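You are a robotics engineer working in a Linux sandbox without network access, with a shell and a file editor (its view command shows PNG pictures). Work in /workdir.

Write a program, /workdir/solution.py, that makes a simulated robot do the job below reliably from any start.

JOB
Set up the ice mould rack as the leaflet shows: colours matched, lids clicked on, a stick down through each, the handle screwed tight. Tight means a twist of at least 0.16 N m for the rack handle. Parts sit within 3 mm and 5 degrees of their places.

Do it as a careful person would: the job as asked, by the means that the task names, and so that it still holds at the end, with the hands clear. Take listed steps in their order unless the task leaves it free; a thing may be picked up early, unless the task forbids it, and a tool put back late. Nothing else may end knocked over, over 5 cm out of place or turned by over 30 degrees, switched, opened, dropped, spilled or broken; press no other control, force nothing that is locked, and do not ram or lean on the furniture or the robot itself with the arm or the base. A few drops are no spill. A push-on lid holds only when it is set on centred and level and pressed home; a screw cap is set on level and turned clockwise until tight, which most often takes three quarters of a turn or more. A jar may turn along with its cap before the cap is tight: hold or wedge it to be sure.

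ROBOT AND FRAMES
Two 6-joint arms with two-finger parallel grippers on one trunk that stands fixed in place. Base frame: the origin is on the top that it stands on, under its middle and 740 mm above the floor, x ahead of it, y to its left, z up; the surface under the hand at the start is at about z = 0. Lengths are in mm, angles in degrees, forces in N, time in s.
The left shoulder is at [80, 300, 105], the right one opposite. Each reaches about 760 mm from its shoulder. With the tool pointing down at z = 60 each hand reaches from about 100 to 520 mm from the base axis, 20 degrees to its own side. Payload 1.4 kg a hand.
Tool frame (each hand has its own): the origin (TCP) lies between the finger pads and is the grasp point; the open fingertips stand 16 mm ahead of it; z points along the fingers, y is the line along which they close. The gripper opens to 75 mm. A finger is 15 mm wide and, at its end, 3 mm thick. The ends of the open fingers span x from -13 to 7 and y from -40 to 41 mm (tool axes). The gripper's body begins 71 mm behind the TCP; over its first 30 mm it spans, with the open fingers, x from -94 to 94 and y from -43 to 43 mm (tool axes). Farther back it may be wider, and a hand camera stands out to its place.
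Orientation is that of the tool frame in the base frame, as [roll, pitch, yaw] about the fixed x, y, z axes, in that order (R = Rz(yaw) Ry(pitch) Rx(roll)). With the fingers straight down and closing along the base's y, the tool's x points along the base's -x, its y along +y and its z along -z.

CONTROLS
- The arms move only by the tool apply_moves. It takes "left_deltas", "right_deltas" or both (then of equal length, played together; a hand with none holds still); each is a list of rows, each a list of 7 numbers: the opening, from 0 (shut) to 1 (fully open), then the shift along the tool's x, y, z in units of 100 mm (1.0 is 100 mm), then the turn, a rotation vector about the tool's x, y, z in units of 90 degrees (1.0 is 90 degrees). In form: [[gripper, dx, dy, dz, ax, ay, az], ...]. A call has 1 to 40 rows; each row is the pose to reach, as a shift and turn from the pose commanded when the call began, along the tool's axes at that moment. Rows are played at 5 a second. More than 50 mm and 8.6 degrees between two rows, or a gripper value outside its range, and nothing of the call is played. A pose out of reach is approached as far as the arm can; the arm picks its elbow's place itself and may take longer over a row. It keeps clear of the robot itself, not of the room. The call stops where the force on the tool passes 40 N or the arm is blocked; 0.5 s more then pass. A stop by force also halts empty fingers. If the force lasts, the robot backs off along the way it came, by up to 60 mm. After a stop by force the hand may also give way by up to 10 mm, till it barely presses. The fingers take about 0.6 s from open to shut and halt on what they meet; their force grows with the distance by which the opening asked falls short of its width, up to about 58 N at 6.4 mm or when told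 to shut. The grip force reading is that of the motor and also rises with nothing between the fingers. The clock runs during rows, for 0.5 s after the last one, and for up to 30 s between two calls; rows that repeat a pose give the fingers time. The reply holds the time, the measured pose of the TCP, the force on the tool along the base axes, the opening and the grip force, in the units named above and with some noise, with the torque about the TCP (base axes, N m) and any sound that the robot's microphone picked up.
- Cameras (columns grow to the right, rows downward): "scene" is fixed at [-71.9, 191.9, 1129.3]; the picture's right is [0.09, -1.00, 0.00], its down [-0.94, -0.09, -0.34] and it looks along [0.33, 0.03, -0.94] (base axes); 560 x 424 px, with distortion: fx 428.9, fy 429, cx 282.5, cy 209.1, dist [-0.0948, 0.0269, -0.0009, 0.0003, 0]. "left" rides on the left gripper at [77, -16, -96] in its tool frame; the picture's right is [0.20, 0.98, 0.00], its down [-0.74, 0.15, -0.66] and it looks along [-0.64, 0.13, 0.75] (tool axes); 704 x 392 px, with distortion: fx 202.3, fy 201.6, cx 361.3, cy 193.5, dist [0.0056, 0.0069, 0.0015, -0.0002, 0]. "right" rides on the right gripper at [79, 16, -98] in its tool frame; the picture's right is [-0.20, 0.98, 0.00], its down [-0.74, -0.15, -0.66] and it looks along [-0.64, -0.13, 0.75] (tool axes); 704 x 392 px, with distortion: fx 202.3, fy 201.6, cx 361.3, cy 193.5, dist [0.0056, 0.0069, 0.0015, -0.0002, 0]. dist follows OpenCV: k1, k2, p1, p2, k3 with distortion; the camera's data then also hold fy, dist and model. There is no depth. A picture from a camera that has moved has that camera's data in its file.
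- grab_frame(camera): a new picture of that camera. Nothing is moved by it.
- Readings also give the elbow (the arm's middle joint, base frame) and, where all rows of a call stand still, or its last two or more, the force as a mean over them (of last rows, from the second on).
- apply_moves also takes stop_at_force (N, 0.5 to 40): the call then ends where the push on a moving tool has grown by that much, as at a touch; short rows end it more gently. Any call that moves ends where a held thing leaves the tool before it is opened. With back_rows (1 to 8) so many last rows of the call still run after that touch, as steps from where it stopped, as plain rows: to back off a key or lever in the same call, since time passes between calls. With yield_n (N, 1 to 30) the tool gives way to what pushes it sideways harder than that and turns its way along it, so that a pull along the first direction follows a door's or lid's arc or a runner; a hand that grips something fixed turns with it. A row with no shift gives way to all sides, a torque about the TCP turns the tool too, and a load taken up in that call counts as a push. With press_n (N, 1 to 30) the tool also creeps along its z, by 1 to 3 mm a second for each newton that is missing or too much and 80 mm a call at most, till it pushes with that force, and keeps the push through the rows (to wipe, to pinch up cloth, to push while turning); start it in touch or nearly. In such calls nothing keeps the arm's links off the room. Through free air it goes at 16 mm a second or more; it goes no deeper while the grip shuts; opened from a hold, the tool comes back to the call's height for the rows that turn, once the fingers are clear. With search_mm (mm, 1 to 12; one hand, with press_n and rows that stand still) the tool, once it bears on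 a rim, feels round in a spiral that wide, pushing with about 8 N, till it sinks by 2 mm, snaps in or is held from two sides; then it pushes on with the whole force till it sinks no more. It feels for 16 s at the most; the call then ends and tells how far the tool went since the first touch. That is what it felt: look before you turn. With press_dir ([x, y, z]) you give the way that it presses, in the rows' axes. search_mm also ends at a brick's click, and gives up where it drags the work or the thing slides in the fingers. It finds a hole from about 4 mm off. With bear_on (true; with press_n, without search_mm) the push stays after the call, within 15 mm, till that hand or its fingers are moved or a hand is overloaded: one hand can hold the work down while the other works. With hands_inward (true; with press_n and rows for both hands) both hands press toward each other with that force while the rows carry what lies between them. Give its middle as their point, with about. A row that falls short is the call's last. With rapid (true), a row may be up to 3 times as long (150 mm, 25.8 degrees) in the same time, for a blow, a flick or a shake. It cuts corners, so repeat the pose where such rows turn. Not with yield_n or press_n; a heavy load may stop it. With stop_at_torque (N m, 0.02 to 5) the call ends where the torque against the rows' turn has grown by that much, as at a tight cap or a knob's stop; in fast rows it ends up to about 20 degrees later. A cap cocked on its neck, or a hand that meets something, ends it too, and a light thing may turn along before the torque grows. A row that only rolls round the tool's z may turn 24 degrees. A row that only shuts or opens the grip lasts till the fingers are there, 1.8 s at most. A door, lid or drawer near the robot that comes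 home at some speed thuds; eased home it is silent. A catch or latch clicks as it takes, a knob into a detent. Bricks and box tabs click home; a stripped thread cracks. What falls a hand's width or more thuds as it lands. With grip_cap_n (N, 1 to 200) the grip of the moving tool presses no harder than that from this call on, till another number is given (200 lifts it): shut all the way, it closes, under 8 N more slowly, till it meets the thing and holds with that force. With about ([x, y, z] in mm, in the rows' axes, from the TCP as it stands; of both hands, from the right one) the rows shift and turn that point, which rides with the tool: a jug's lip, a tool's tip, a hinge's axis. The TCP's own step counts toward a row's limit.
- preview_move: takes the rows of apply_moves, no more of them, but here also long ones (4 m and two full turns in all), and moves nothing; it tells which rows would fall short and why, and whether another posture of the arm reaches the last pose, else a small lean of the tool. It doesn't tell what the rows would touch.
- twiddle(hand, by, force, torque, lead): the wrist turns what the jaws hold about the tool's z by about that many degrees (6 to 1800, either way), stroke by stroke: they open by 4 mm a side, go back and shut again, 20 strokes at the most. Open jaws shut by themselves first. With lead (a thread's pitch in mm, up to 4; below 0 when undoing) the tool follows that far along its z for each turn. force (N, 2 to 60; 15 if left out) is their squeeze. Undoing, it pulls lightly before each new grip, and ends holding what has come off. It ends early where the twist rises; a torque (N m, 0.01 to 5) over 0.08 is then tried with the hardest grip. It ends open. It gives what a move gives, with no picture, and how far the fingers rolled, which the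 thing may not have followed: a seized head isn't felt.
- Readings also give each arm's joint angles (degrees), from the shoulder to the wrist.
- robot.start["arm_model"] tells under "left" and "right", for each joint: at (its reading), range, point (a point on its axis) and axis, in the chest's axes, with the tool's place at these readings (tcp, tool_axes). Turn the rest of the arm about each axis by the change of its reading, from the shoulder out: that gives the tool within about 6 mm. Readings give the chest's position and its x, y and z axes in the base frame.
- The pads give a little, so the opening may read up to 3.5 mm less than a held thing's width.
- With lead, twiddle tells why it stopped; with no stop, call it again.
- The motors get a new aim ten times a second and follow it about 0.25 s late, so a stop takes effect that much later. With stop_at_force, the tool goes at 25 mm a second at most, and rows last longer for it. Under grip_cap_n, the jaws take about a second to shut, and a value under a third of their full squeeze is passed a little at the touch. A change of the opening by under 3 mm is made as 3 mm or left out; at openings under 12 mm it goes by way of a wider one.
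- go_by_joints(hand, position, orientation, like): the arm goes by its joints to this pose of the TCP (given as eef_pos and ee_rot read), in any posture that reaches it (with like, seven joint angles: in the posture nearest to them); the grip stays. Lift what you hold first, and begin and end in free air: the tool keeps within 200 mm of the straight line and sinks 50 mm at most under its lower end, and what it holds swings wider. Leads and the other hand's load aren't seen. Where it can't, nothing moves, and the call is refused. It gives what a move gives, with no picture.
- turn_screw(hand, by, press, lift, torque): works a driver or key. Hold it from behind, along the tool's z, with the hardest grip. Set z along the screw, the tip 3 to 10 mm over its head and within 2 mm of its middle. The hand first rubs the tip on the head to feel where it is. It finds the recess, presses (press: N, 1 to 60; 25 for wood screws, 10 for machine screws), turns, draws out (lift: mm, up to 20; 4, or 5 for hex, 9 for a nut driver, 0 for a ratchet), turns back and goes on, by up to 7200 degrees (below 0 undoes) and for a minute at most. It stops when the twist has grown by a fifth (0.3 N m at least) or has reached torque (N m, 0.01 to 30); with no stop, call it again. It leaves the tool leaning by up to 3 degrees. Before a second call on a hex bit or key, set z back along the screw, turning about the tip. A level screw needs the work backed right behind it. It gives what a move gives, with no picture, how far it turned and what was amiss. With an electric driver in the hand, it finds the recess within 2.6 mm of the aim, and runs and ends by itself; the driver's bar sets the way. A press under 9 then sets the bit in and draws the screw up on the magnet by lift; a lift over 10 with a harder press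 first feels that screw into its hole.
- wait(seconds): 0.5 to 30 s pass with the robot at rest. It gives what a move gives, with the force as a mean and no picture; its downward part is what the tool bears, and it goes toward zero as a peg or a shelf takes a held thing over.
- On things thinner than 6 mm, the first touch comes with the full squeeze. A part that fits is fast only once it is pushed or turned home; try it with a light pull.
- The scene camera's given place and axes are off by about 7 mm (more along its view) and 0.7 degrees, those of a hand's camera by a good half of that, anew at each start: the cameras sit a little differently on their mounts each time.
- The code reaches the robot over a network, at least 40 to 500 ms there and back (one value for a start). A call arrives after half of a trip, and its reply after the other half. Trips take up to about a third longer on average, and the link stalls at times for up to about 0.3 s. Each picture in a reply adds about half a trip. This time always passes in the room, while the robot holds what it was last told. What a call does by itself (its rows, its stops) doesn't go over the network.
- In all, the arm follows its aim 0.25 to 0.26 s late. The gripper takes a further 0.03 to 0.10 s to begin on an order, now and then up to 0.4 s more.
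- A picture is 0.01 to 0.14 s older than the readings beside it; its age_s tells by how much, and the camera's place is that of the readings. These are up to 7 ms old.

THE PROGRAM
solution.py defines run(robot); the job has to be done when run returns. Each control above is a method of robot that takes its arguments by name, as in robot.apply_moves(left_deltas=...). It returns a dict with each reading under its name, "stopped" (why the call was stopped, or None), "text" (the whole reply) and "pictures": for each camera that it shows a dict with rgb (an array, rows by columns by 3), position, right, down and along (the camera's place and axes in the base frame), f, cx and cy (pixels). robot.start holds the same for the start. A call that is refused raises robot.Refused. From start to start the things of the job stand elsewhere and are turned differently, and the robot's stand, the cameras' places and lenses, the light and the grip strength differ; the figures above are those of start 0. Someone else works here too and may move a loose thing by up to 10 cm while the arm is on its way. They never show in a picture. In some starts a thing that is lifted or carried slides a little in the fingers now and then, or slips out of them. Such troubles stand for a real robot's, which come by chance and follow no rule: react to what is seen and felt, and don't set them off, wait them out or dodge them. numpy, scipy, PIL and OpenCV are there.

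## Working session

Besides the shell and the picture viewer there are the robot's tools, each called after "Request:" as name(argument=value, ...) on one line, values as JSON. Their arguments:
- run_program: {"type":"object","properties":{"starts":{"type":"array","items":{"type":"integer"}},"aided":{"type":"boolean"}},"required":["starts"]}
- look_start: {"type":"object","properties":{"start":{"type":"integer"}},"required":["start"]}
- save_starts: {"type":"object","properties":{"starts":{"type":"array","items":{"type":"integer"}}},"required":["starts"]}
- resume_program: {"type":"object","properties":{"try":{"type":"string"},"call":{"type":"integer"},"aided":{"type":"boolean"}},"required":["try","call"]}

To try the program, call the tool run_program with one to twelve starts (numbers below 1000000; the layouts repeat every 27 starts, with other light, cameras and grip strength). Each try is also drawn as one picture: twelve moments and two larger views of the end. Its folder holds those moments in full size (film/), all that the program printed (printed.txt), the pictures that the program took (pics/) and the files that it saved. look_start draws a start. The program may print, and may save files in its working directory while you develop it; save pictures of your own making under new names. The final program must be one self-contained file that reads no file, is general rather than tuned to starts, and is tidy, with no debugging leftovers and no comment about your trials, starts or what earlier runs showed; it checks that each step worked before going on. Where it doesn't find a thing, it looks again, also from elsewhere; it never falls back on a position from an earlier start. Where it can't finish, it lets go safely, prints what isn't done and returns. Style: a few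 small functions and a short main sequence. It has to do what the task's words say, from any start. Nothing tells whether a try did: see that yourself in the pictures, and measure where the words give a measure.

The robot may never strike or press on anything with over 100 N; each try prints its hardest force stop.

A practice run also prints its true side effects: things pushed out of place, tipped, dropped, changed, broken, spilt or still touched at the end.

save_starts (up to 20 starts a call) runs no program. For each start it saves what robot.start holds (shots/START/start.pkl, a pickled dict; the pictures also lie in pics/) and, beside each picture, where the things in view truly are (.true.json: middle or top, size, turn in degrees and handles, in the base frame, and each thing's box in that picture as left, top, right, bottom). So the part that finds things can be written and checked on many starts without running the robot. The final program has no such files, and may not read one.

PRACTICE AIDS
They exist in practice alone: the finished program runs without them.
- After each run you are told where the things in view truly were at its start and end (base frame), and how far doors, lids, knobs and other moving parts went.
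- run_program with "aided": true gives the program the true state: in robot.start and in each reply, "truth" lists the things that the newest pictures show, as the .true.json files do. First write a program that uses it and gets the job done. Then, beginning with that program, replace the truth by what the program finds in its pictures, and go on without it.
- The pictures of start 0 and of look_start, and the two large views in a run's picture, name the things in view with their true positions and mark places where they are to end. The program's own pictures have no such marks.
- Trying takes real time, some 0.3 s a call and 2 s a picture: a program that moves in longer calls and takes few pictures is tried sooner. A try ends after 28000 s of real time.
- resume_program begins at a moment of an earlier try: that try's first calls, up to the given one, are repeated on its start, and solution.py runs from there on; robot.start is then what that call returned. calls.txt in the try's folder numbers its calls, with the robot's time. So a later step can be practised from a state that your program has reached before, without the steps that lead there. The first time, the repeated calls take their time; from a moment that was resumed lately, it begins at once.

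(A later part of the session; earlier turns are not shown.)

```bash
cd /workdir/dev; cat src/g_find.py src/h_table.py src/k_scene.py
```

```text
# ---------------------------------------------------------------- finding things

def search_rack(view, tops):
    """The likeliest rack pose in a picture and its score; tops is the height of what each hole holds, or 0."""
    cell = 4
    radius = np.hypot(*np.mgrid[-11:12, -11:12]) * cell
    table = grid(range(20, 620, cell), range(-420, 580, cell), [0])[:, :, 0]
    above = {z: view.at(table + (z or Rack.centre) * Z) for z in {0, *tops}}
    bare = np.array([(0, 38, 0), (0, -38, 0), (0, 105, 0), (0, -105, 0), (74, 38, 0), (74, -38, 0), (-74, 38, 0), (-74, -38, 0)])

    def match(z, colour):
        inside, around = (radius <= 27, radius > 33) if z else ((radius >= 22) & (radius <= 32), radius > 38)
        found = np.float32(np.nan_to_num(view.tint(above[z], colour) if z else hue(above[z], colour)))
        return cv2.GaussianBlur(cv2.filter2D(found, -1, inside / inside.sum() - around / around.sum()), (0, 0), 1)

    maps = [match(z, colour) for z, colour in zip(tops, Rack.hole_colours)]
    maps += [cv2.GaussianBlur(np.nan_to_num(2 * greyness(above[0]) - 1), (0, 0), 1.5)] * len(bare)
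    best = (-9, None)
    for yaw in range(-45, 46, 3):
        steps = np.round(apply(level_pose(0, 0, yaw), np.r_[Rack.holes, bare])[:, :2] / cell).astype(int)
        each = np.array([np.roll(found, -step, (0, 1)) for found, step in zip(maps, steps)])
        score = each[:6].mean(0) + np.maximum(each[0:6:2], each[1:6:2]).min(0) + 0.4 * each[6:].mean(0)
        at = np.unravel_index(score.argmax(), score.shape)
        best = max(best, (score[at], level_pose(*table[at][:2], yaw)), key=lambda found: found[0])
    return best


def sight_rack(view, place, slop):
    """The empty rack's pose as one picture shows it when the camera's aim may be off by slop degrees, or None."""
    probes = np.array([Rack.holes[:, None] + circle(radius, n=20) for radius in (27, 34, 18)]).reshape(-1, 3)
    for step, count in ((1.2, int(slop / 1.2)), (0.4, 2)):
        turns = [rot([a * step, b * step, 0]) for a in range(-count, count + 1) for b in range(-count, count + 1)]
        places = view.camera @ pose(turns) @ inv(view.camera) @ place
        seen = view.at(apply(places, probes)).reshape(len(places), 3, 3, -1, 3)
        place = places[(sum(np.nansum(hue(seen[:, :, colour], colour), -1) for colour in range(3)) @ [1, -0.5, -0.5]).argmax()]
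    rack = Rack(place)
    rack.refit([view], [20, 20, 20, 5, 5, 5], (6, 5, 4, 3, 2, 2))
    marks = rack.marks(view, rack.place, 2)[0]
    marks = marks[abs(misses(view, marks, rack.place)) < 0.8]
    return rack.place if len(marks) > 130 and len(np.unique(np.round(marks[:, 1] / 76))) == 3 else None


def search_holder(views, slots):
    """The likeliest pose of the holder that has sticks at these slots: pale strips that stand out, and dark marks at the other slots."""
    cell = 3
    table = grid(range(150, 560, cell), range(-500, 500, cell), [0])[:, :, 0]
    strips, dark, seen = np.zeros((3, *table.shape[:2]))
    for view in views:
        near = np.linalg.norm(table - view.eye, axis=-1) < 520
        aside = 9 * unit(np.cross(table[near] - view.eye, Z))
        for z in (75, 95, 112):
            middle, *flanks = (view.at(table[near] + z * Z + side * aside) for side in (0, -1, 1))
            contrast = np.min([np.linalg.norm(middle - flank, axis=-1) for flank in flanks], 0)
            strips[near] += np.nan_to_num(view.tint(middle, PALE) * ramp(contrast, 10, 40))
            seen[near] += np.isfinite(contrast)
        middle, *around = (view.at(table[near] + (BOARD + Holder.centre) * Z + step) for step in (0, 7 * X, -7 * X, 12 * Y, -12 * Y))
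        dark[near] += np.nan_to_num(3 * ramp(brightness(middle) / (brightness(np.array(around)).min(0) + 1), 0.9, 0.6) * view.tint(np.mean(around, 0), PALE))
    votes = [cv2.GaussianBlur((strips if abs(slot - np.array(slots)).min() < 9 else dark) / (seen + 6), (0, 0), 0.7) for slot in Holder.slots]
    best = (-1, None)
    for yaw in range(50, 131):
        steps = np.round(np.outer(Holder.slots, spin(Z, yaw)[:2, 0]) / cell).astype(int)
        score = sum(np.roll(found, -step, (0, 1)) for found, step in zip(votes, steps)) * (1 - abs(yaw - 90) / 1000)
        at = np.unravel_index(score.argmax(), score.shape)
        best = max(best, (score[at], level_pose(*table[at][:2], yaw, BOARD)), key=lambda found: found[0])
    return best[1]


def blobs(view, colour):
    """Patches as big as a part of this colour (for steel, as the handle's knob): middle, spot on the table, and share of wood round each."""
    rgb = view.colours()
    mask = np.uint8(view.tint(rgb, colour) > 0.5)
    if colour == STEEL:
        mask = cv2.morphologyEx(mask * (brightness(rgb) < 0.6 * np.nanmedian(brightness(rgb))), cv2.MORPH_CLOSE, np.ones((5, 5)))
        mask = cv2.morphologyEx(mask, cv2.MORPH_OPEN, np.ones((5, 5)))
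    _, _, stats, centres = cv2.connectedComponentsWithStats(mask, connectivity=4)
    low, high = (250, 4000) if colour == STEEL else (400, 12000)
    for centre, (_, _, width, height, area) in zip(centres[1:], stats[1:]):
        spot = view.on_level(centre, 25) if area > 50 else 9999 * X
        if -120 < spot[0] < 660 and abs(spot[1]) < 820 and low < area / view.scale(spot) ** 2 < high:
            around = view.woodiness(view.colours(centre + circle(0.6, n=24)[:, :2] * (width + 8, height + 8)))
            yield centre, spot, np.nansum(around) / max(np.isfinite(around).sum(), 8)


def guesses(view, colour, centre, floor):
    """The parts and poses that might explain a blob, on a floor of this height."""
    if colour == STEEL:
        knob = view.on_level(centre, floor + 15)
        handles = [Handle.lying(STEEL, knob, yaw, 88) for yaw in range(0, 360, 3)]
        return [handles[np.nan_to_num(Handle.rod_scores(view, np.array([handle.place for handle in handles]))).argmax()]]
    poses = [(Lid, 12, 0, 0), (Mould, 37, 0, 0)] + [(Mould, 21, yaw, 85) for yaw in range(0, 360, 30)]
    poses += [(Mould, 32, yaw, 55) for yaw in range(0, 360, 60)]
    return [kind.lying(colour, view.on_level(centre, floor + z), yaw, tilt) for kind, z, yaw, tilt in poses]


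def nearest_views(views, point, count):
    showing = [view for view in views if np.isfinite(view.at(point + circle(22, n=6))[:, 0]).sum() >= 4]
    return sorted(showing, key=lambda view: np.linalg.norm(view.eye - point))[:count]


def explain(views, view, parts, others):
    """Those of the guesses that look best in one picture, fitted to the nearest ones, each with its score."""
    ranked = sorted(((part.colouring(view) or 0, n) for n, part in enumerate(parts)), reverse=True)
    for part in [parts[n] for rank, (colouring, n) in enumerate(ranked) if colouring > 0.3 and (rank < 2 or parts[n].tilt < 1)]:
        near, part.others = nearest_views(views, part.middle, 4), others
        if np.median([part.colouring(other) or 0 for other in near + [view]]) > 0.15:
            part.refit(near)
            yield part.likeness(near) or 0, part


def find_parts(views, colours, others, wanted):
    """The moulds, lids and handles of these colours that the pictures show on the table at wanted spots, the surest first."""
    found = []
    for colour in colours:
        seen = [(view, centre, spot) for view in views for centre, spot, wood in blobs(view, colour) if wood > 0.25 and wanted(spot)]
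        for view, centre, spot in sorted(seen, key=lambda blob: np.linalg.norm(blob[0].eye - blob[2])):
            sure = [part.middle for score, part in found if part.colour == colour and score > 0.7]
            if not any(np.linalg.norm(view.project(point) - centre) < 22 * view.scale(spot) for point in sure):
                found += explain(views, view, guesses(view, colour, centre, BOARD / 2), others)
    kept = []
    for score, part in sorted(found, key=lambda one: -one[0]):
        if score > 0.3 and 2 < part.middle[2] < 55 and all(np.linalg.norm((part.middle - other.middle)[:2]) > 38 for other in kept):
            part.score = score
            kept.append(part)
    return kept


class Table:
    """A map of the table: where its wood is bare, where boards lie, and how high the rest is."""

    CELL, CORNER, SIZE, LEVELS = 10, np.array([-150, -850, 4]), (90, 175), 8

    def __init__(self, views):
        self.points = self.CORNER + self.CELL * grid(*map(range, (*self.SIZE, self.LEVELS)))
        wood, seen = np.zeros((2, *self.points.shape[:-1]))
        pale = np.zeros(self.SIZE)
        for view in views:
            near = np.linalg.norm(self.points[:, :, 0] - view.eye, axis=-1) < 600
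            rgb = view.at(self.points[near])
            woody = view.woodiness(rgb)
            wood[near] += woody > 0.5
            seen[near] += np.isfinite(woody)
            pale[near] += view.tint(rgb[:, 0], PALE) > 0.5
        self.seen = seen[..., 0] > 0
        self.taken = np.cumprod((wood < 2) & (wood < 0.3 * seen), -1) > 0
        self.bare = self.seen & ~self.taken[..., 0]
        self.board = ndimage.median_filter(pale > 0.5 * wood[..., 0], 3)
        self.field = None

    def share_bare(self, points):
        cells = (points - self.CORNER)[..., :2] / self.CELL
        return ndimage.map_coordinates(np.float32(self.bare), np.moveaxis(cells, -1, 0), order=1).mean(-1)

    def flat(self, points):
        """Whether the table is bare and of one height under these points."""
        cells = tuple(np.round((points - self.CORNER)[:, :2] / self.CELL).astype(int).T)
        return self.bare[cells].all() and len(set(self.board[cells])) == 1

    def leaflet(self, views, rack):
        """The leaflet as a solid. It is white at its sides, and leans back from a straight foot that faces the rack from behind it."""
        front, behind = (grid(depths, range(-165, 166, 15), [0]).reshape(-1, 3) for depths in ((-25, -8), (8, 25, 45)))
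        feet = pose(spin(Z, np.arange(-20, 21, 2))[:, None], rack[:3, 3] + grid(range(110, 380, 5), range(-160, 161, 20), [0]).reshape(-1, 3))
        score = self.share_bare(apply(feet, front)) - self.share_bare(apply(feet, behind))
        sheet = feet[np.unravel_index(score.argmax(), score.shape)] @ pose(spin(Y, 13))
        across = np.arange(-350, 351, 5)
        grey = np.concatenate([greyness(view.at(apply(sheet, grid([0], across, (20, 45, 70))[0]))) for view in views], 1)
        grey = np.nansum(grey, 1) / (np.isfinite(grey).sum(1) + 1)
        middle = max(range(-110, 111, 5), key=lambda middle: grey @ np.interp(abs(across - middle), [170, 190, 205, 215, 240], [0.2, 1, 1, -1, 0]))
        return sheet @ shift(8, middle, 0), (8, 213, 0, 0, 0, 330)

    def forget(self, known):
        """Leaves out of the clutter what stands at or near these obstacles."""
        self.taken[known.distance(self.points[:, :, 1], 40) < 32] = False
        clutter = self.taken & self.taken[..., 1:2]
        self.field = (ndimage.distance_transform_edt(~np.pad(clutter, ((0, 0), (0, 0), (0, 9)))) - 0.5) * self.CELL

    def distance(self, points):
        """How far each point is from the clutter."""
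        cells = np.clip(np.round((points - self.CORNER) / self.CELL), 0, np.array(self.field.shape) - 1).astype(int)
        return self.field[cells[..., 0], cells[..., 1], cells[..., 2]]

    def spots(self, known, radius):
        """Flat bare spots this wide that are clear of the known obstacles, the roomiest first and well apart."""
        room = np.maximum(*(ndimage.distance_transform_edt(self.bare & (self.board == board)) for board in (True, False))) * self.CELL
        room = np.minimum(room, known.distance(self.points[:, :, 1], 90) - 15)
        chosen = []
        for cell in sorted(map(tuple, np.argwhere(room > radius)), key=lambda cell: -room[cell]):
            spot = np.r_[self.points[cell][0, :2], BOARD * self.board[cell]]
            if all(np.linalg.norm(spot - other) > 55 for other in chosen):
                chosen.append(spot)
        return chosen


# ---------------------------------------------------------------- the scene

JOB = {Mould: 6, Lid: 6, Stick: 6, Handle: 1}
SURE = 0.55
TIGHT = 0.42  # the twist as read, in N m, that leaves the handle well over its 0.16 N m in spite of the joints' friction
UNSEEN = [(shift(0, 0, 0), (900, 1200, 0, 0, 0, 126)), (shift(600, 0, 0), (110, 1200, 0, 0, 0, 400))]


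class Scene:
    """What is known of the arms and of the things on the table."""

    def __init__(self, robot):
        self.arms = [Arm(robot, "left"), Arm(robot, "right")]
        self.workers = []  # the arms whose errors are known
        self.fixed, self.things = MAST + UNSEEN, []
        self.table = self.rack = self.holder = None
        self.doubted = []  # the places of the parts that have been looked for again
        self.sweeps = 0  # how often all the table has been looked over again

    def other(self, arm):
        return self.arms[arm is self.arms[0]]

    def nearest_arm(self, point):
        return min(self.workers, key=lambda arm: np.linalg.norm(point - arm.base))

    def loose(self, kinds=tuple(JOB)):
        return [thing for thing in self.things if isinstance(thing, kinds) and thing.hole is None]

    def seated(self, kind=Thing):
        return {thing.hole: thing for thing in self.things if isinstance(thing, kind) and thing.hole is not None}

    def due(self):
        """The kind of part that the leaflet asks for next, or None."""
        return next((kind for kind, count in JOB.items() if len(self.seated(kind)) < count), None)

    def free_holes(self, part):
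        return [hole for hole in part.holes() if hole not in self.seated(type(part))]

    def solids(self, *without):
        return self.fixed + [solid for thing in self.things if thing not in without for solid in thing.solids()]

    def obstacles(self, arm, *without):
        """What this arm has to keep clear of while the other one rests."""
        return Obstacles(self.solids(arm.held, *without) + self.other(arm).solids(), self.table)

    def park(self, arm):
        if abs(arm.q - arm.rest).max() > 3:
            arm.travel(arm.tool_at(arm.rest), self.obstacles(arm))

    def go(self, arm, T):
        self.park(self.other(arm))
        arm.travel(T, self.obstacles(arm))

    def look_at(self, arm, point, R, distance=85):
        for T in viewpoints(arm, point, R, self.obstacles(arm), distance)[:9:2]:
            with suppress(NoWay):
                self.go(arm, T)
                return arm.look()
        raise NoWay("there is no place to look from")

    def views_from(self, arm, tools):
        """Pictures from those of these tool poses that can be reached."""
        views = []
        for T in tools:
            with suppress(Trouble):
                self.go(arm, T)
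                views.append(arm.look())
        return views

    def look_round(self, arm, point):
        """Pictures of a point's surroundings from high above, with the hand turned three ways."""
        if not arm.held:
            arm.shut(10)
        views = []
        for roll in (-80, 0, 80):
            with suppress(Trouble):
                views.append(self.look_at(arm, np.r_[point[:2], 40], leaning(heading(point - arm.base), 12, roll), 150))
        return views

    def contents(self, thing):
        """The parts that stand in the rack or in the holder."""
        if thing is self.holder:
            return [stick for stick in self.loose(Stick) if all(stick is not arm.held for arm in self.arms)]
        return [part for part in self.things if part.hole is not None and thing is self.rack]

    def move(self, thing, place):
        for part in self.contents(thing):
            part.place = place @ inv(thing.place) @ part.place
        thing.place = place

    def examine(self, thing, views, *options):
        """Fits a thing, with what stands in it, to these pictures, and tells how well it matches them."""
        riders, fitted = [part for part in self.contents(thing) if isinstance(part, thing.shown_by)], copy(thing)
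        for one in (thing, *riders):
            one.others = Obstacles(self.solids(one))
        fitted.others, fitted.riders = thing.others, [(part, inv(thing.place) @ part.place) for part in riders]
        fitted.refit(views, *options)
        self.move(thing, fitted.place)
        return fitted.likeness(views) or 0

    def update_parts(self, views, colours, near=None):
        """Replaces the loose parts of these colours by those that the pictures show, near one point or everywhere."""
        def within(point):
            return near is None or np.linalg.norm((point - near)[:2]) < 150
        former = [thing for thing in self.loose() if thing.colour in colours and within(thing.middle)]
        self.things = [thing for thing in self.things if thing not in former]
        racked = Obstacles(self.rack.solids())
        found = find_parts(views, colours, Obstacles(self.solids()), lambda spot: within(spot) and racked.distance(spot, 9) > 0)
        for part in former:
            missed = part.score > SURE and all(np.linalg.norm(part.middle - other.middle) > 38 for other in found)
            if missed and (near is None or np.linalg.norm(part.middle - near) > 38):
                part.score, part.checked = SURE, False
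                found.append(part)
        self.things += found
        self.table.forget(Obstacles(MAST + [solid for thing in self.things if thing.score > SURE for solid in thing.solids()]))

    def update_holder(self, views):
        """Finds the holder with the sticks that are left in it, where it was or elsewhere."""
        slots = [apply(inv(self.holder.place), stick.middle)[0] for stick in self.contents(self.holder)]
        fits = []
        for bonus, place in ((0.1, self.holder.place), (0, search_holder(views, slots))):
            self.move(self.holder, place)
            fits.append((bonus + self.examine(self.holder, nearest_views(views, self.holder.middle, 3)), self.holder.place))
        log('holder', *[f'{score:.2f} {place[:2, 3]} {heading(place[:3, 0]):.0f}' for score, place in fits])
        self.move(self.holder, max(fits, key=lambda fit: fit[0])[1])
```

```bash
cd /workdir/dev; cat src/l_survey.py src/m_ways.py x_dev.py e20.py e24.py; cat v.sh; cat h.py
```

```text
# ---------------------------------------------------------------- the first look round

def sweep(scene, arm, offset=0.0):
    """Pictures of all the table that this arm reaches."""
    arm.shut(10)
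    azimuths = offset + (np.linspace(-75, 100, 6) if arm.hand == "left" else np.linspace(-40, 60, 4))
    return scene.views_from(arm, [arm.over(a, 230, 172, 5) for a in azimuths] + [arm.over(a, 300, 176, 9, 100) for a in azimuths[::-1]])


def poses_facing(arm, point, obstacles, count, seed):
    """Tool poses, as unlike as can be, from which the hand's camera sees a point well."""
    dice, n = np.random.default_rng(seed), 4000
    R = leaning(heading(point - arm.base) + dice.uniform(-25, 25, n), dice.uniform(0, 40, n), dice.uniform(-105, 105, n), dice.uniform(-25, 25, n))
    distance = dice.uniform(190, 460, n)
    seen_at = arm.mount()[:3, 3] + distance[:, None] * unit(np.c_[dice.uniform(-0.4, -0.15, n), dice.uniform(-0.3, 0.3, n), np.ones(n)])
    tools = pose(R, point - (R @ seen_at[..., None])[..., 0])
    q = arm.joints_for(tools)
    good = np.flatnonzero(slack(q) > 4)[:700]
    good = good[arm.room(q[good], obstacles, arm.width) > 15]
    good = good[distance[good] < distance[good].min(initial=999) + 90]
    spread, chosen = q[good] / (15, 25, 25, 15, 15, 40), [0]
    for _ in range(min(count, len(good))):
        chosen.append(np.linalg.norm(spread[:, None] - spread[chosen], axis=-1).min(1).argmax())
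    return [tools[n] for n in sorted(good[chosen[1:]], key=lambda n: q[n, 5])]


def fit_arm(arm, sightings, rack, rack_spread):
    """The arm's errors and the rack's pose for which all sightings show one level rack, and each one's miss in mm."""
    corners = box((-70, -100, Rack.centre), (70, 100, Rack.centre))[::2]
    seen = [apply(inv(view.camera) @ place, corners) for view, place in sightings]
    q = np.array([view.q for view, _ in sightings])

    def residuals(x):
        cameras = arm.tool_at(q, x[:-3]) @ arm.mount(x[:-3])
        return (apply(inv(cameras) @ rack @ level_pose(*x[-3:]), corners) - seen).ravel()
    spread, x = np.r_[arm.SPREAD, rack_spread], np.r_[arm.errors, 0, 0, 0]
    for scale in (20, 4, 1):
        x = solve(residuals, spread, scale, x)
    return x[:-3], rack @ level_pose(*x[-3:]), np.linalg.norm(residuals(x).reshape(len(q), -1, 3), axis=-1).mean(1)


def adjust(arm, views, rack, known):
    """Sets the arm's errors from pictures of the empty rack, which is about here, and may be at a known pose. Gives its pose, or None."""
    for slop in (9, 2):
        sightings = [(view, place) for view in views if (place := sight_rack(view, rack, slop)) is not None]
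        if len(sightings) < 5:
            return None
        errors, rack, off = fit_arm(arm, sightings, rack, [40, 40, 8])
        if np.sort(off)[-2] > 4:
            return None
        if known is not None and abs(gap(rack, known) / (14, 14, 1, 1, 1, 3)).max() < 1:
            errors, rack, _ = fit_arm(arm, sightings, known, [0.01] * 3)
        arm.errors = errors
        for view in views:
            view.place()
    return rack if sightings[-1][0] in views[-2:] else None


def calibrate(scene, arm, views, known):
    """Finds the arm's errors from pictures of the empty rack, which are added to the views. Gives the rack's pose, or None."""
    for attempt in range(4):
        rack = max((search_rack(view, [0] * 6) for view in views[-8 if attempt else 0:]), key=lambda found: found[0])[1]
        rack = known if known is not None and not attempt else rack
        fresh = scene.views_from(arm, poses_facing(arm, apply(rack, Rack.centre * Z), scene.obstacles(arm), 8, attempt))
        views += fresh
        if (rack := adjust(arm, fresh, rack, known)) is not None:
            return rack
    return None


def survey(scene):
    """Calibrates the arms on the rack, and finds the things and the free room on the table."""
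    for arm in scene.arms:
        arm.straight(shift(arm.tool[:3, 3] + (-10, 0, 45)) @ pose(leaning(arm.q[0], 12)))
    views, rack = [], None
    for arm in scene.arms:
        own = sweep(scene, arm)
        if (found := calibrate(scene, arm, own, rack)) is not None:
            views, rack = views + own, found
            scene.workers.append(arm)
    if rack is None:
        raise Trouble("the rack was not found")
    for view in views:
        view.place()
    scene.rack, scene.holder, scene.table = Rack(rack), Holder(search_holder(views, Holder.slots), PALE), Table(views)
    scene.fixed = MAST + [scene.table.leaflet(views, rack)]
    scene.things = [scene.rack, scene.holder] + [Stick(scene.holder.place @ shift(slot * X), PALE) for slot in Holder.slots]
    scene.update_parts(views, (PURPLE, ORANGE, GREEN, STEEL))


# ---------------------------------------------------------------- what to take next, and where to put it

STOP = 5.0  # the cost of setting a part down on its way


def pull(scene, part):
    """The shift that draws a lying handle out from under the rack's top plate; none for other parts."""
    if not isinstance(part, Handle) or part.tilt < 45:
        return np.zeros(3)
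    shifts = np.outer(range(0, 120, 5), unit(part.place[:3, 2] * (1, 1, 0)))
    room = Obstacles(scene.rack.solids()).clearance(moved_balls(pose(p=shifts + 20 * Z) @ part.place, part.balls))
    return shifts[np.argmax(room > 4)] * (room[0] < -6)


def reach(scene, arm, part, place, rise, grasps=None):
    """For each grasp of a part at this place, its cost and its best tool pose."""
    moves = np.outer((0, 0.5, 1), rise * Z)
    if place is part.place and (out := pull(scene, part)).any():
        moves = np.r_[moves, moves + out]
    under = [mould for mould in scene.seated(Mould).values() if isinstance(part, Lid) and np.linalg.norm((mould.place - place)[:2, 3]) < 10]
    return accesses(arm, grasps or part.grasps, place, moves, scene.obstacles(arm, part, *under), part.failures)


def grasp_costs(scene, part, places):
    """The costs of each grasp by each arm for a part at each of these places."""
    return np.array([[reach(scene, arm, part, place, part.rises[0])[0] for arm in scene.workers] for place in places])


def homes(scene, part, holes):
    return [scene.rack.seat_for(part, hole, part.release) for hole in holes]


def home_costs(scene, part, holes):
    return np.array([[reach(scene, arm, part, place, part.rises[1], part.home_grasps)[0] for arm in scene.workers] for place in homes(scene, part, holes)])


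def free_spots(scene, part, radius):
    spots = scene.table.spots(Obstacles(scene.solids(part) + [solid for arm in scene.arms for solid in arm.solids()[3:5]]), radius)
    return [spot for spot in spots if 190 < np.linalg.norm((spot - scene.nearest_arm(spot).base)[:2]) < 480]


def stops(scene, part):
    """Places on the table where a part can be set down for another grip, and the cost of getting it home from each."""
    places = [place for spot in free_spots(scene, part, 42)[:14] for place in part.rests(spot, heading(spot - scene.nearest_arm(spot).base))]
    around = Obstacles(scene.solids(part), scene.table)
    places = [place for place in places if around.clearance(moved_balls(up(20) @ place, part.balls)) > 8
              and scene.table.flat(apply(place, np.outer(np.linspace(-10, part.height + 10, 9), Z)))]
    if not places:
        return [], np.zeros((0, len(scene.workers), len(part.grasps))), np.zeros(0)
    costs = grasp_costs(scene, part, places)
    home = onward = home_costs(scene, part, scene.free_holes(part)).min(0)
    for _ in range(2):
        rest = STOP + (costs + onward).min((1, 2))
        onward = np.minimum(home, (costs + rest[:, None, None]).min(0))
    return places, costs, rest


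def choose(scene, parts):
    """The part to take next, with the arm, the grasp and the hole for it. Holes that will be hard to get at later come first."""
    holes, kind = sorted({hole for part in parts for hole in scene.free_holes(part)}), type(parts[0])
    seats = [kind(scene.rack.seat_for(parts[0], hole, kind.seat)) for hole in holes]
    later = copy(scene)
    later.things = [thing for thing in scene.things if thing not in parts] + seats
    take, take_later = (np.array([grasp_costs(one, part, [part.place])[0] for part in parts]) for one in (scene, later))
    home, home_later = (np.array([home_costs(one, seat, [hole])[0] for seat, hole in zip(seats, holes)]) for one in (scene, later))
    loss = np.minimum(home_later, home + 6).clip(0, 99) - home.clip(0, 99)
    unfit = np.array([[0 if hole in part.holes() else np.inf for hole in holes] for part in parts])[..., None, None]
    ways = []
    for n, m in zip(*linear_sum_assignment(np.minimum((take_later[:, None] + home + loss / 2 + unfit).min((2, 3)), 30))):
        total = take[n] + home[m] + unfit[n, m]
        arm, grasp = np.unravel_index(total.argmin(), total.shape)
        if np.isfinite(total.min()) and kind is scene.due():
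            wait = take[n, arm, grasp] - take_later[n, arm, grasp] - loss[m, arm, grasp] - 0.2 * home[m, arm, grasp]
            ways.append((wait + 0.3 * take[n, arm, grasp] - 2 * parts[n].checked, n, arm, grasp, holes[m]))
    for n in np.argsort(take.min((1, 2))):
        if not ways:
            _, costs, rest = stops(scene, parts[n])
            total = take[n] + (costs + rest[:, None, None]).min(0, initial=np.inf)
            ways += [(0, n, *np.unravel_index(total.argmin(), total.shape), None)] * int(np.isfinite(total.min()))
    if not ways:
        return None
    _, n, arm, grasp, hole = min(ways)
    return parts[n], scene.workers[arm], parts[n].grasps[grasp], hole


def destination(scene, arm, wanted, home=True):
    """Where the held part is to go: a hole, the wanted one if it can, or None; its pose there; and the tool's."""
    part = arm.held
    holes = scene.free_holes(part) if home and type(part) is scene.due() and part.goes_home(arm.grip, arm.width) else []
    grasp = [Grasp(inv(arm.grip), part.grasps[0].turns, arm.width, arm.width + 16, arm.squeeze)]
    ways = [(*reach(scene, arm, part, place, part.rises[1], grasp), 3 * (hole != wanted), hole) for hole, place in zip(holes, homes(scene, part, holes))]
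    if not any(np.isfinite(way[0]) for way in ways):
        places, _, rest = stops(scene, part)
        ways += [(*reach(scene, arm, part, place, part.rises[0], grasp), min(more, 99), None) for place, more in zip(places, rest)]
    cost, tools, _, hole = min(ways, key=lambda way: way[0] + way[2], default=[np.inf] * 4)
    if not np.isfinite(cost):
        raise Trouble(f"the {part} cannot be put anywhere with this grip")
    return hole, tools[0]


# ---- development hooks
import pickle, time, os, traceback, io
OUT = open('out.txt', 'w')
np.set_printoptions(precision=1, suppress=True, linewidth=220)
VIEWS = []; TRUTH = [None]
CALLS = [0]; T0 = time.time(); CLOCK = [0]
def log(*a): print(f'[{CALLS[0]} {CLOCK[0]:.0f} {time.process_time():.0f}]', *[f'{x:.2f}' if isinstance(x, (float, np.floating)) else x for x in a], file=OUT, flush=True)
class Spy:
    def __init__(s, robot): s.robot = robot; s.start = robot.start; s.Refused = robot.Refused
    def __getattr__(s, name):
        f = getattr(s.robot, name)
        def call(**kw):
            o = f(**kw); CALLS[0] += 1; CLOCK[0] = o.get('clock', CLOCK[0])
            if 'truth' in o: TRUTH[0] = o['truth']
            extra = [l for l in o['text'].split('\n') if l and not l.startswith(('left_', 'right_', 'clock', 'chest')) and 'joints allow' not in l and 'stops so far' not in l]
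            if name != 'grab_frame' and (extra or o.get('stopped')): log('   >>', name, o.get('stopped'), ' | '.join(extra)[:400])
            return o
        return call
_look = Arm.look
def look(self):
    v = _look(self); v.call = CALLS[0]
    e = dict(hand=self.hand, call=CALLS[0], q=v.q, width=v.width, focal=v.focal, centre=v.centre, dist=v.dist, errors=self.errors.copy(),
             held=None if self.held is None else (type(self.held).__name__, self.held.colour, self.grip.copy()))
    with open('views.pkl', 'ab') as f: pickle.dump(e, f)
    return v
Arm.look = look
CLASSES = dict(Arm=Arm, Scene=Scene, Table=Table, Mould=Mould, Lid=Lid, Stick=Stick, Handle=Handle, Rack=Rack, Holder=Holder, Obstacles=Obstacles)
class Saver(pickle.Pickler):
    def persistent_id(s, o):
        if isinstance(o, Spy): return 'robot'
        if isinstance(o, type) and o.__name__ in CLASSES: return o.__name__
def truths(point, within=30):
    T = TRUTH[0]
    if T is None: return ''
    T = T['things'] if isinstance(T, dict) else T
    return ' | '.join(f"{t['name'].split()[-1]} {t['centre']} y{t.get('yaw')} t{t.get('tilt')}" for t in T if 'centre' in t and np.hypot(*(np.array(t['centre'][:2]) - point[:2])) < within).replace('.0', '')
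def checkpoint(scene):
    if scene.table is None: return
    for t in scene.things: t.others = None
    tb = scene.table; keep = tb.points, tb.field, [a.reply for a in scene.arms], [a.wood for a in scene.arms]; tb.points = tb.field = None
    for a in scene.arms: a.reply = None; a.wood = a.wood[-2000:]
    with open(f'cp{CALLS[0]}.pkl', 'wb') as f: Saver(f, 2).dump(scene)
    tb.points, tb.field = keep[:2]
    for a, r, w in zip(scene.arms, *keep[2:]): a.reply = r; a.wood = w
def restore(robot, run, call):
    class Loader(pickle.Unpickler):
        def persistent_load(s, k): return robot if k == 'robot' else CLASSES[k]
    scene = Loader(open(f'/workdir/runs/{run}/cp{call}.pkl', 'rb')).load(); tb = scene.table
    tb.points = tb.CORNER + tb.CELL * grid(*map(range, (*tb.SIZE, tb.LEVELS))); tb.forget(Obstacles(MAST)); CALLS[0] = call
    scene.__dict__.setdefault('sweeps', 0)
    for t in scene.things: t.__dict__.setdefault('looks', 0); t.__dict__.setdefault('misses', 0)
    for a in scene.arms: a.__dict__.setdefault('squeeze', 20)
    recal = pickle.load(open('/workdir/dev/recal.pkl', 'rb'))
    if run in recal:
        for a in scene.arms: a.errors = recal[run][a.hand].copy()
    if robot:
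        for a in scene.arms: a.read(robot.start)
    return scene
def brief(scene):
    for a in scene.workers: log(a.hand, a.errors)
    log('rack', scene.rack.place[:2, 3], heading(scene.rack.place[:3, 0]), 'holder', scene.holder.place[:2, 3], heading(scene.holder.place[:3, 0]))
    log(' | '.join(f'{p} {p.middle.round().astype(int)} t{p.tilt:.0f} {p.score:.2f}' for p in scene.loose((Mould, Lid, Handle))))
def run(robot):
    scene = Scene(Spy(robot))
    try:
        survey(scene); brief(scene); log('leaflet', apply(inv(scene.rack.place), scene.fixed[-1][0][:3, 3]))
        assemble(scene); checkpoint(scene); retire(scene)
        log('ALL DONE' if scene.due() is None else 'GAVE UP')
    except Exception: log(traceback.format_exc())
    checkpoint(scene)
def run(robot):
    s = int(os.getcwd().split('start')[-1].split('_')[0]); robot = Spy(robot)
    scene = restore(robot, f'030_start{s}', {121:416,123:403,124:415,125:532,126:382,127:392,128:384,129:502,130:443,131:399}[s])
    scene.move(scene.rack, up(-scene.rack.place[2, 3]) @ scene.rack.place)
    for t in scene.things: t.checked = False
    for k in scene.loose(Stick): k.place = scene.holder.place @ shift(round((apply(inv(scene.holder.place), k.middle)[0] + 18) / 36) * 36 - 18, 0, 0)
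    if s in (128, 130, 127):
        for g in Stick.by_faces: g.cost += 30
    try:
        assemble(scene); checkpoint(scene); retire(scene)
        log('ALL DONE' if scene.due() is None else 'GAVE UP')
    except Exception: log(traceback.format_exc())
#!/bin/bash
# v.sh run from to [grep]: log lines between call numbers
awk -v a=$2 -v b=$3 '{c=substr($1,2)+0; if ($1!~/^\[/ || (c>=a && c<=b)) print}' /workdir/runs/$1/out.txt | grep -v "None stops so far" | grep -E "${4:-.}" | sed -E 's/^\[([0-9]+) [0-9]+ [0-9]+\]/\1/; s/  +/ /g; s/\[ /[/g' | cut -c1-${W:-170}
"""offline harness"""
import pickle,sys,glob,json,time,os
for f in sorted(glob.glob('/workdir/dev/src/[a-w]_*.py')): exec(compile(open(f).read(),f,'exec'))
np.set_printoptions(precision=2,suppress=True,linewidth=200)
def read_pose(o,h):
    r,p,y=o[h+'_ee_rot']; return pose(spin(Z,y)@spin(Y,p)@spin(X,r),o[h+'_eef_pos'])
def load(run):
    d=pickle.load(open(f'/workdir/runs/{run}/log.pkl','rb')); st=d['start']; arms={}
    for h in ('left','right'):
        a=ArmModel([60,300 if h=='left' else -300,105],read_pose(st,h),inv(read_pose(st,h))@camera_pose(st['pictures'][h])); a.hand=h; a.wood=np.ones(1); arms[h]=a
    views=[]
    for e in d['log']:
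        a=arms[e['cam']]; a.q=inverse(a.base,e['T']); a.width=e['grip']; v=View(e['pic'],a); v.tag=e['tag']; v.e=e; views.append(v)
    return st,arms,views
def show(ims,out='/workdir/dev/a.png',cols=2,sc=1,flip=False):
    ims=[cv2.resize(np.ascontiguousarray(i[::-1,::-1] if flip else i),None,fx=sc,fy=sc,interpolation=cv2.INTER_CUBIC if sc>1 else cv2.INTER_AREA) for i in ims]
    H=max(i.shape[0] for i in ims);W=max(i.shape[1] for i in ims); o=np.zeros((-(-len(ims)//cols)*H,cols*W,3),np.uint8)
    for k,i in enumerate(ims): o[k//cols*H:k//cols*H+i.shape[0],k%cols*W:k%cols*W+i.shape[1]]=i
    cv2.imwrite(out,o[...,::-1])
def big(v,sc): return cv2.resize(v.pixels[...,:3].copy(),None,fx=sc,fy=sc,interpolation=cv2.INTER_CUBIC)
def dots(im,uv,c=(255,255,0),sc=1,r=0):
    for p in np.reshape(uv,(-1,2)):
        if np.isfinite(p).all() and abs(p).max()<5000: cv2.circle(im,tuple(np.int32(np.round((p+.5)*sc-.5)).tolist()),r,c,-1)
RUNS7=[f'007_start{s}' for s in (1,2,3,6,8,11,14,15,16,17,21,24)]
def truth(s):
    out={}
    for f in glob.glob(f'/workdir/shots/{s}/pics/*.true.json'):
        for t in json.load(open(f))['things']: out[(t['name'],tuple(t['centre']))]=t
    return list(out.values())
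def loaded(run):
    st,arms,V=load(run); E,rack=pickle.load(open(f'/workdir/runs/{run}/cal.pkl','rb'))
    for h,a in arms.items(): a.errors=E[h]
    for v in V: v.place()
    return st,arms,V,rack
def state(run):
    d=pickle.load(open(f'/workdir/runs/{run}/state.pkl','rb')); arms={}
    for h in ('left','right'):
        a=Arm.__new__(Arm); a.held=None; a.__dict__.update(d['arms'][h]); arms[h]=a
    files=[f for f in sorted(glob.glob(f'/workdir/runs/{run}/pics/*.png'),key=lambda f:int(os.path.basename(f).split('_')[0])) if 'scene' not in f and not os.path.basename(f).startswith('000')]
    files=files[len(files)-len(d['views']):]; V=[]
    for e,f in zip(d['views'],files):
        a=arms[e['hand']]; assert e['hand'] in f; q,w=a.q,a.width; a.q,a.width=e['q'],e['width']
        v=View(dict(rgb=cv2.imread(f)[...,::-1].copy(),f=e['focal'][0],fy=e['focal'][1],cx=e['centre'][0],cy=e['centre'][1],dist=e['dist']),a); v.e=e; v.call=e['call']; V.append(v); a.q,a.width=q,w
    return d,arms,V
def log(*a): pass
def truths(*a): return ''
import copy as _copy
def scene_at(run,call=None):
    cps=sorted(int(os.path.basename(f)[2:-4]) for f in glob.glob(f'/workdir/runs/{run}/cp*.pkl')); c=cps[-1] if call is None else max([cps[0]]+[k for k in cps if k<=call])
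    class Loader(pickle.Unpickler):
        def persistent_load(s,k): return None if k=='robot' else globals()[k]
    sc=Loader(open(f'/workdir/runs/{run}/cp{c}.pkl','rb')).load(); tb=sc.table
    tb.points=tb.CORNER+tb.CELL*grid(*map(range,(*tb.SIZE,tb.LEVELS))); tb.forget(Obstacles(MAST))
    sc.__dict__.setdefault('sweeps', 0)
    for t in sc.things: t.__dict__.setdefault('looks', 0); t.__dict__.setdefault('misses', 0)
    for a in sc.arms: a.__dict__.setdefault('squeeze', 20)
    if run in RECAL:
        for a in sc.arms: a.errors=RECAL[run][a.hand].copy()
    return sc
RECAL=pickle.load(open('/workdir/dev/recal.pkl','rb'))
def calls_of(run,pat):
    return [int(l[1:].split()[0]) for l in open(f'/workdir/runs/{run}/out.txt') if l.startswith('[') and pat in l]
def before(run,call):
    sc=scene_at(run,call-1); return sc,view_of(sc,[e for e in entries(run) if e['call']<=call][-1])
def entries(run):
    out=[]
    with open(f'/workdir/runs/{run}/views.pkl','rb') as f:
        while True:
            try: out.append(pickle.load(f))
            except EOFError: break
    files=[f for f in sorted(glob.glob(f'/workdir/runs/{run}/pics/*.png'),key=lambda f:int(os.path.basename(f).split('_')[0])) if 'scene' not in f and not os.path.basename(f).startswith('000')]
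    files=files[len(files)-len(out):]
    for e,f in zip(out,files): assert e['hand'] in f; e['file']=f
    return out
def view_of(sc,e):
    a=sc.arms[e['hand']=='right']; q,w=a.q,a.width; a.q,a.width=e['q'],e['width']
    v=View(dict(rgb=cv2.imread(e['file'])[...,::-1].copy(),f=e['focal'][0],fy=e['focal'][1],cx=e['centre'][0],cy=e['centre'][1],dist=e['dist']),a); v.e=e; v.call=e['call']; a.q,a.width=q,w
    if e['held']: v.part=globals()[e['held'][0]](v.tool@e['held'][2],e['held'][1]); v.grip=e['held'][2]
    else: v.part=None
    return v
def views_at(run,*calls):
    sc=scene_at(run,calls[0]); return sc,[view_of(sc,e) for e in entries(run) if e['call'] in calls]
def overlay(v,things,sc=3,box=None,marks=True):
    im=big(v,sc)
    for t in things:
        for m,step in t.edges(v,t.place,3):
            if not len(m): continue
            hid=t.hidden(v,apply(t.place,m[:,:3])); dots(im,v.project(apply(t.place,m[~hid,:3])),(0,255,255),sc,1)
            if marks: dots(im,m[(step>9)&~hid,3:5],(255,0,0),sc,1)
    if box is not None:
        c=np.nan_to_num(v.project(box[0]),nan=200); w,h=box[1:]; x=int(np.clip(c[0]-w/2,0,704-w)); y=int(np.clip(c[1]-h/2,0,392-h)); im=im[y*sc:(y+h)*sc,x*sc:(x+w)*sc]
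    return im
```

```bash
cd /workdir/runs; ls | tr '\n' ' ' | cut -c1-3000; echo; grep -l "ALL DONE" */out.txt; grep -H -E "\] (swing|stands|swung|found|on stud|strokes) " 0[23]*/out.txt | sed -E 's/\/out.txt:\[([0-9]+) [0-9]+ [0-9]+\]/ \1/; s/  +/ /g' | cut -c1-170 | head -120
```

```text
002_start1 004_start0 005_start0 005_start5 005_start7 006_start0 007_start1 007_start11 007_start14 007_start15 007_start16 007_start17 007_start2 007_start21 007_start24 007_start3 007_start6 007_start8 008_start0 008_start1 008_start2 009_start3 009_start4 009_start5 010_start0 010_start15 010_start6 011_start0 012_start0 013_start0 014_start0 015_start0 016_start0 016_start1 016_start3 016_start6 017_start0 017_start1 017_start2 018_start2 019_start0 019_start1 019_start14 019_start3 019_start6 019_start8 020_start8 021_start8 022_start8 023_start8 024_start8 025_start8 026_start108 026_start109 026_start110 026_start111 026_start112 026_start113 026_start114 026_start115 026_start116 026_start117 026_start118 026_start119 027_start109 028_start117 029_start117 030_start120 030_start121 030_start122 030_start123 030_start124 030_start125 030_start126 030_start127 030_start128 030_start129 030_start130 030_start131 031_start123 

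019_start14/out.txt
019_start6/out.txt
025_start8/out.txt
026_start108/out.txt
030_start123/out.txt
030_start125/out.txt
030_start128/out.txt
024_start8 141 swing -85.33 [ 70. 660. 0.] 16.00 [ 88.3 -13.7 149. -25.2 1.8 -0.5] 1.01
024_start8 154 stands [ 69.9 668.1 8.4] [0.7 1.7 5.5]
024_start8 192 swing -84.97 [ 70. 660. -0.] 16.00 [ 88.3 -13.6 149. -24.9 1.8 -0.5] 1.01
024_start8 205 stands [ 69.7 670.7 7.4] [0. 1.3 5.8]
024_start8 207 swung [ 2.5 -10.6 -14.9] [ 0.2 -2.9 2.4] 29.50
024_start8 209 found -20.60 [ -6.2 -0. -14.5] [30.8 -0. 83.8] 0.43
024_start8 223 strokes 32 92
025_start8 104 swing -71.96 [-20. 750. 8.] 0.00 [100. 0.6 136.5 -29.6 1.4 -0.3] 0.03
025_start8 109 stands [-21.9 753.8 11.9] [ 0.3 -0.2 2.8]
025_start8 111 swung [-1.2 2.5 -4.9] [ 1.4 -0.7 2.8] 30.50
025_start8 113 found -14.30 [4.6 0.1 2. ] [ 30.5 0.1 103.7] 0.61
025_start8 124 on stud [ 2.4 -0.1 51.7] 0.46
025_start8 124 strokes 30 90
026_start108 658 swing -85.11 [130. -40. 0.] 16.00 [-76.1 -17.9 151.7 -20.9 -1.8 -3.4] 1.05
026_start108 663 stands [130.8 -51.4 8.5] [0. 0.4 3.5]
026_start108 665 swung [ 0.6 -6.8 -0.7] [0.6 0.7 3.5] 30.40
026_start108 667 found -10.10 [ 6.3 -0. 9.1] [ 24.7 -0. 112.5] 0.53
026_start108 678 on stud [ 1.9 1.3 57.4] 2.05
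026_start108 683 on stud [ 0.7 1.3 57.6] 2.35
026_start108 689 on stud [ 5.1 1.5 50.8] 1.34
026_start108 689 strokes 47 132
030_start123 618 swing -71.92 [130. 680. 0.] 8.00 [ 78.4 -10.4 142. -14.2 0.9 2.2] 0.29
030_start123 623 stands [132.4 686.8 5.6] [ 1.1 -0.1 3.4]
030_start123 625 swung [ 0.9 3.1 -2.9] [-0.7 -1.1 1.5] 30.50
030_start123 627 found -13.60 [ 0.6 -0. 2.4] [ 25.3 -0. 104.4] 0.73
030_start123 637 on stud [ 1.4 2.8 56.8] 1.32
030_start123 637 strokes 45 135
030_start125 821 swing -84.94 [130. 680. 0.] 16.00 [ 80.7 -7.4 143.9 -26.4 -1.1 -0.9] 1.00
030_start125 826 stands [131. 687.1 6.4] [ 1.1 -1. 2.8]
030_start125 828 swung [ 1.8 4. -2.6] [-0.2 -2.1 1.8] 30.80
030_start125 830 found -14.30 [ 1.6 -0. 4.5] [ 27.5 -0. 106.2] 0.71
030_start125 839 on stud [-0. -0.5 57.5] 0.94
030_start125 846 on stud [-3.9 -0.8 57.9] 1.24
030_start125 851 on stud [ 5.7 -0.1 51.5] 0.91
030_start125 851 strokes 46 136
030_start128 631 swing -85.27 [130. -30. 0.] 16.00 [-78.8 -22. 154.1 -22.7 0.3 -3.4] 1.03
030_start128 636 stands [130.9 -36.5 5.3] [-0.5 1.4 1.9]
030_start128 638 swung [ 1.3 -2.9 -4.6] [-0.3 1.3 1.1] 30.60
030_start128 640 found -14.30 [1.4 0. 6.6] [ 27.3 0. 108.4] 0.57
030_start128 654 on stud [ 2.1 -3.9 66. ] 1.88
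030_start128 664 on stud [-6. -2.5 68.8] 3.03
030_start128 674 on stud [-0.4 -3.8 67.5] 6.34
030_start128 691 on stud [ 6.5 -4.1 66.9] 2.35
030_start128 701 on stud [-3. -4.1 69.3] 6.70
030_start128 711 on stud [-4. -7.5 69. ] 8.95
030_start128 725 on stud [-10.6 2.8 45.5] 5.07
030_start128 732 on stud [-19. 2.1 45.4] 5.34
030_start128 742 on stud [-10.7 -1.4 44.1] 2.64
030_start128 744 swing -42.91 [125.8 678.8 0.2] 3.25 [ 82.7 -3.1 119.1 19.9 -2.5 -0.5] 0.09
030_start128 749 stands [131.3 680.4 0.9] [0.2 0.1 3.9]
030_start128 751 swung [ 3.6 -4.3 -3. ] [-0.8 -1.5 2.8] 30.60
030_start128 753 found -0.30 [2.2 0.1 6. ] [ 2.7 0.1 111. ] 0.71
030_start128 754 swing 0.13 [ 89. 520.2 0. ] 0.57 [ 82.7 -0.3 108.6 70.5 0.2 0.7] 0.02
030_start128 759 stands [ 95.4 519.4 -2.7] [-1.2 -0.3 2.2]
030_start128 761 swung [ 3.5 -7. -1.9] [-0.2 -0.5 4.9] 30.60
030_start128 763 found -19.20 [1.4 0.1 3.5] [ 36. 0.1 102.6] 0.81
030_start128 774 on stud [ 5.7 -0.8 58.9] 4.30
030_start128 780 on stud [ 3.5 0.2 52.8] 3.30
030_start128 780 strokes 46 134
030_start131 576 swing -71.87 [130. -40. 0.] 8.00 [-79. -22.8 149.1 -11.2 -0.5 -3.7] 0.31
031_start123 610 swing -84.97 [130. 680. -0.] 16.00 [ 78.6 -6.8 143.9 -24.6 0.6 2.2] 1.02
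031_start123 615 stands [130.7 687. 6.9] [ 1.2 -0.3 2.1]
031_start123 617 swung [ -2.8 -6.2 -12.1] [ 0.4 -1.8 -1.4] 30.50
031_start123 619 found -34.60 [ 2.2 -0. -0.5] [61.9 -0. 86. ] 0.55
031_start123 643 on stud 50.80 rack [290, 250, 31] y-90 t0
031_start123 664 on stud 58.51 rack [290, 250, 31] y-90 t0
031_start123 686 on stud 60.97 rack [290, 250, 31] y-90 t0
031_start123 691 swing -41.42 [139.8 514.2 0.6] 6.06 [ 64.9 -34.8 141.5 33.3 2.2 0.3] 0.18
031_start123 696 stands [139.5 510.6 -4.5] [-0.4 -0.7 0.8]
031_start123 698 swung [-2.6 -7.2 -8.9] [-0.3 -1.5 -0.8] 30.50
031_start123 700 found -16.40 [ -1.1 -1.5 -21.1] [28.5 -1.5 79.6] 0.35
031_start123 701 swing 16.58 [ 80.1 100.2 0. ] 0.12 [-66.7 6.9 110. 78.2 -8.4 -29.7] 0.63
031_start123 706 stands [ 80.9 100.1 -2.9] [-0.2 0.8 1.2]
031_start123 708 swung [-1.3 10.1 -7.5] [ 0.3 -1.3 0.1] 30.50
031_start123 710 found -43.00 [ 10.2 -2.2 -12.9] [81.8 -2.2 63.9] 0.48
031_start123 711 swing -43.95 [120.3 -69.9 0. ] 0.14 [-79.9 -0.9 119.2 18.9 1.3 1.4] 0.05
031_start123 716 stands [121. -67.5 -2.5] [-0.5 0.6 0.3]
031_start123 718 swung [ -1. 7.2 -10.8] [-0.5 3.1 -0.2] 30.50
031_start123 720 found -45.10 [ 11.3 -2.5 -14.1] [85.6 -2.5 60. ] 0.43
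031_start123 721 swing -44.27 [118.3 -70.3 0. ] 0.96 [-79.7 -0.9 119.3 18.4 1.2 1.5] 0.05
031_start123 726 stands [118.6 -67.6 -3.3] [-0.5 -0.9 0.3]
031_start123 728 swung [ -1.2 7.6 -11.2] [ 0.2 1.1 -1.4] 30.50
031_start123 730 found -0.30 [ 12.6 -3.2 -23.6] [13.2 -3.2 81.4] 0.51
031_start123 731 swing -2.68 [178.6 560.6 0. ] 0.81 [65.2 13.4 99. 65.9 0.6 -0.1] 0.01
031_start123 736 stands [178.3 558.8 -3.1] [-0.3 1. 0.3]
031_start123 738 swung [ -4.5 -9.2 -11. ] [0.3 1.4 0. ] 30.50
031_start123 740 found -5.90 [ 19.8 -4.1 -36.9] [30.6 -4.1 67.6] 0.47
031_start123 761 on stud 48.92 rack [290, 250, 31] y-90 t0
031_start123 763 swing -1.97 [138.3 620.3 0. ] 0.96 [76.4 25.7 85.7 67.4 0.6 -0.1] 0.02
031_start123 768 stands [138.9 619.3 -3.9] [-0.7 -0.7 -0.8]
031_start123 770 swung [ -1.3 -7.2 -12.7] [0.7 1.3 0.4] 30.50
031_start123 772 found 8.10 [ 23.9 -6.2 -43.4] [ 9.1 -6.2 60.5] 0.30
031_start123 788 swing 13.82 [ 29.3 519.9 0. ] 0.40 [ 99.4 16.2 104.9 73.7 0.1 0.4] 0.01
031_start123 793 stands [ 31.1 519.4 -1.9] [0. 0.3 0.9]
031_start123 795 swung [ 1.5 -7.8 -8.1] [0.1 1.2 0.6] 30.50
031_start123 797 found -33.90 [ 26.5 -7.8 -46.8] [85.1 -7.8 40.3] 0.41
031_start123 818 on stud 66.56 rack [290, 250, 31] y-90 t0
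```

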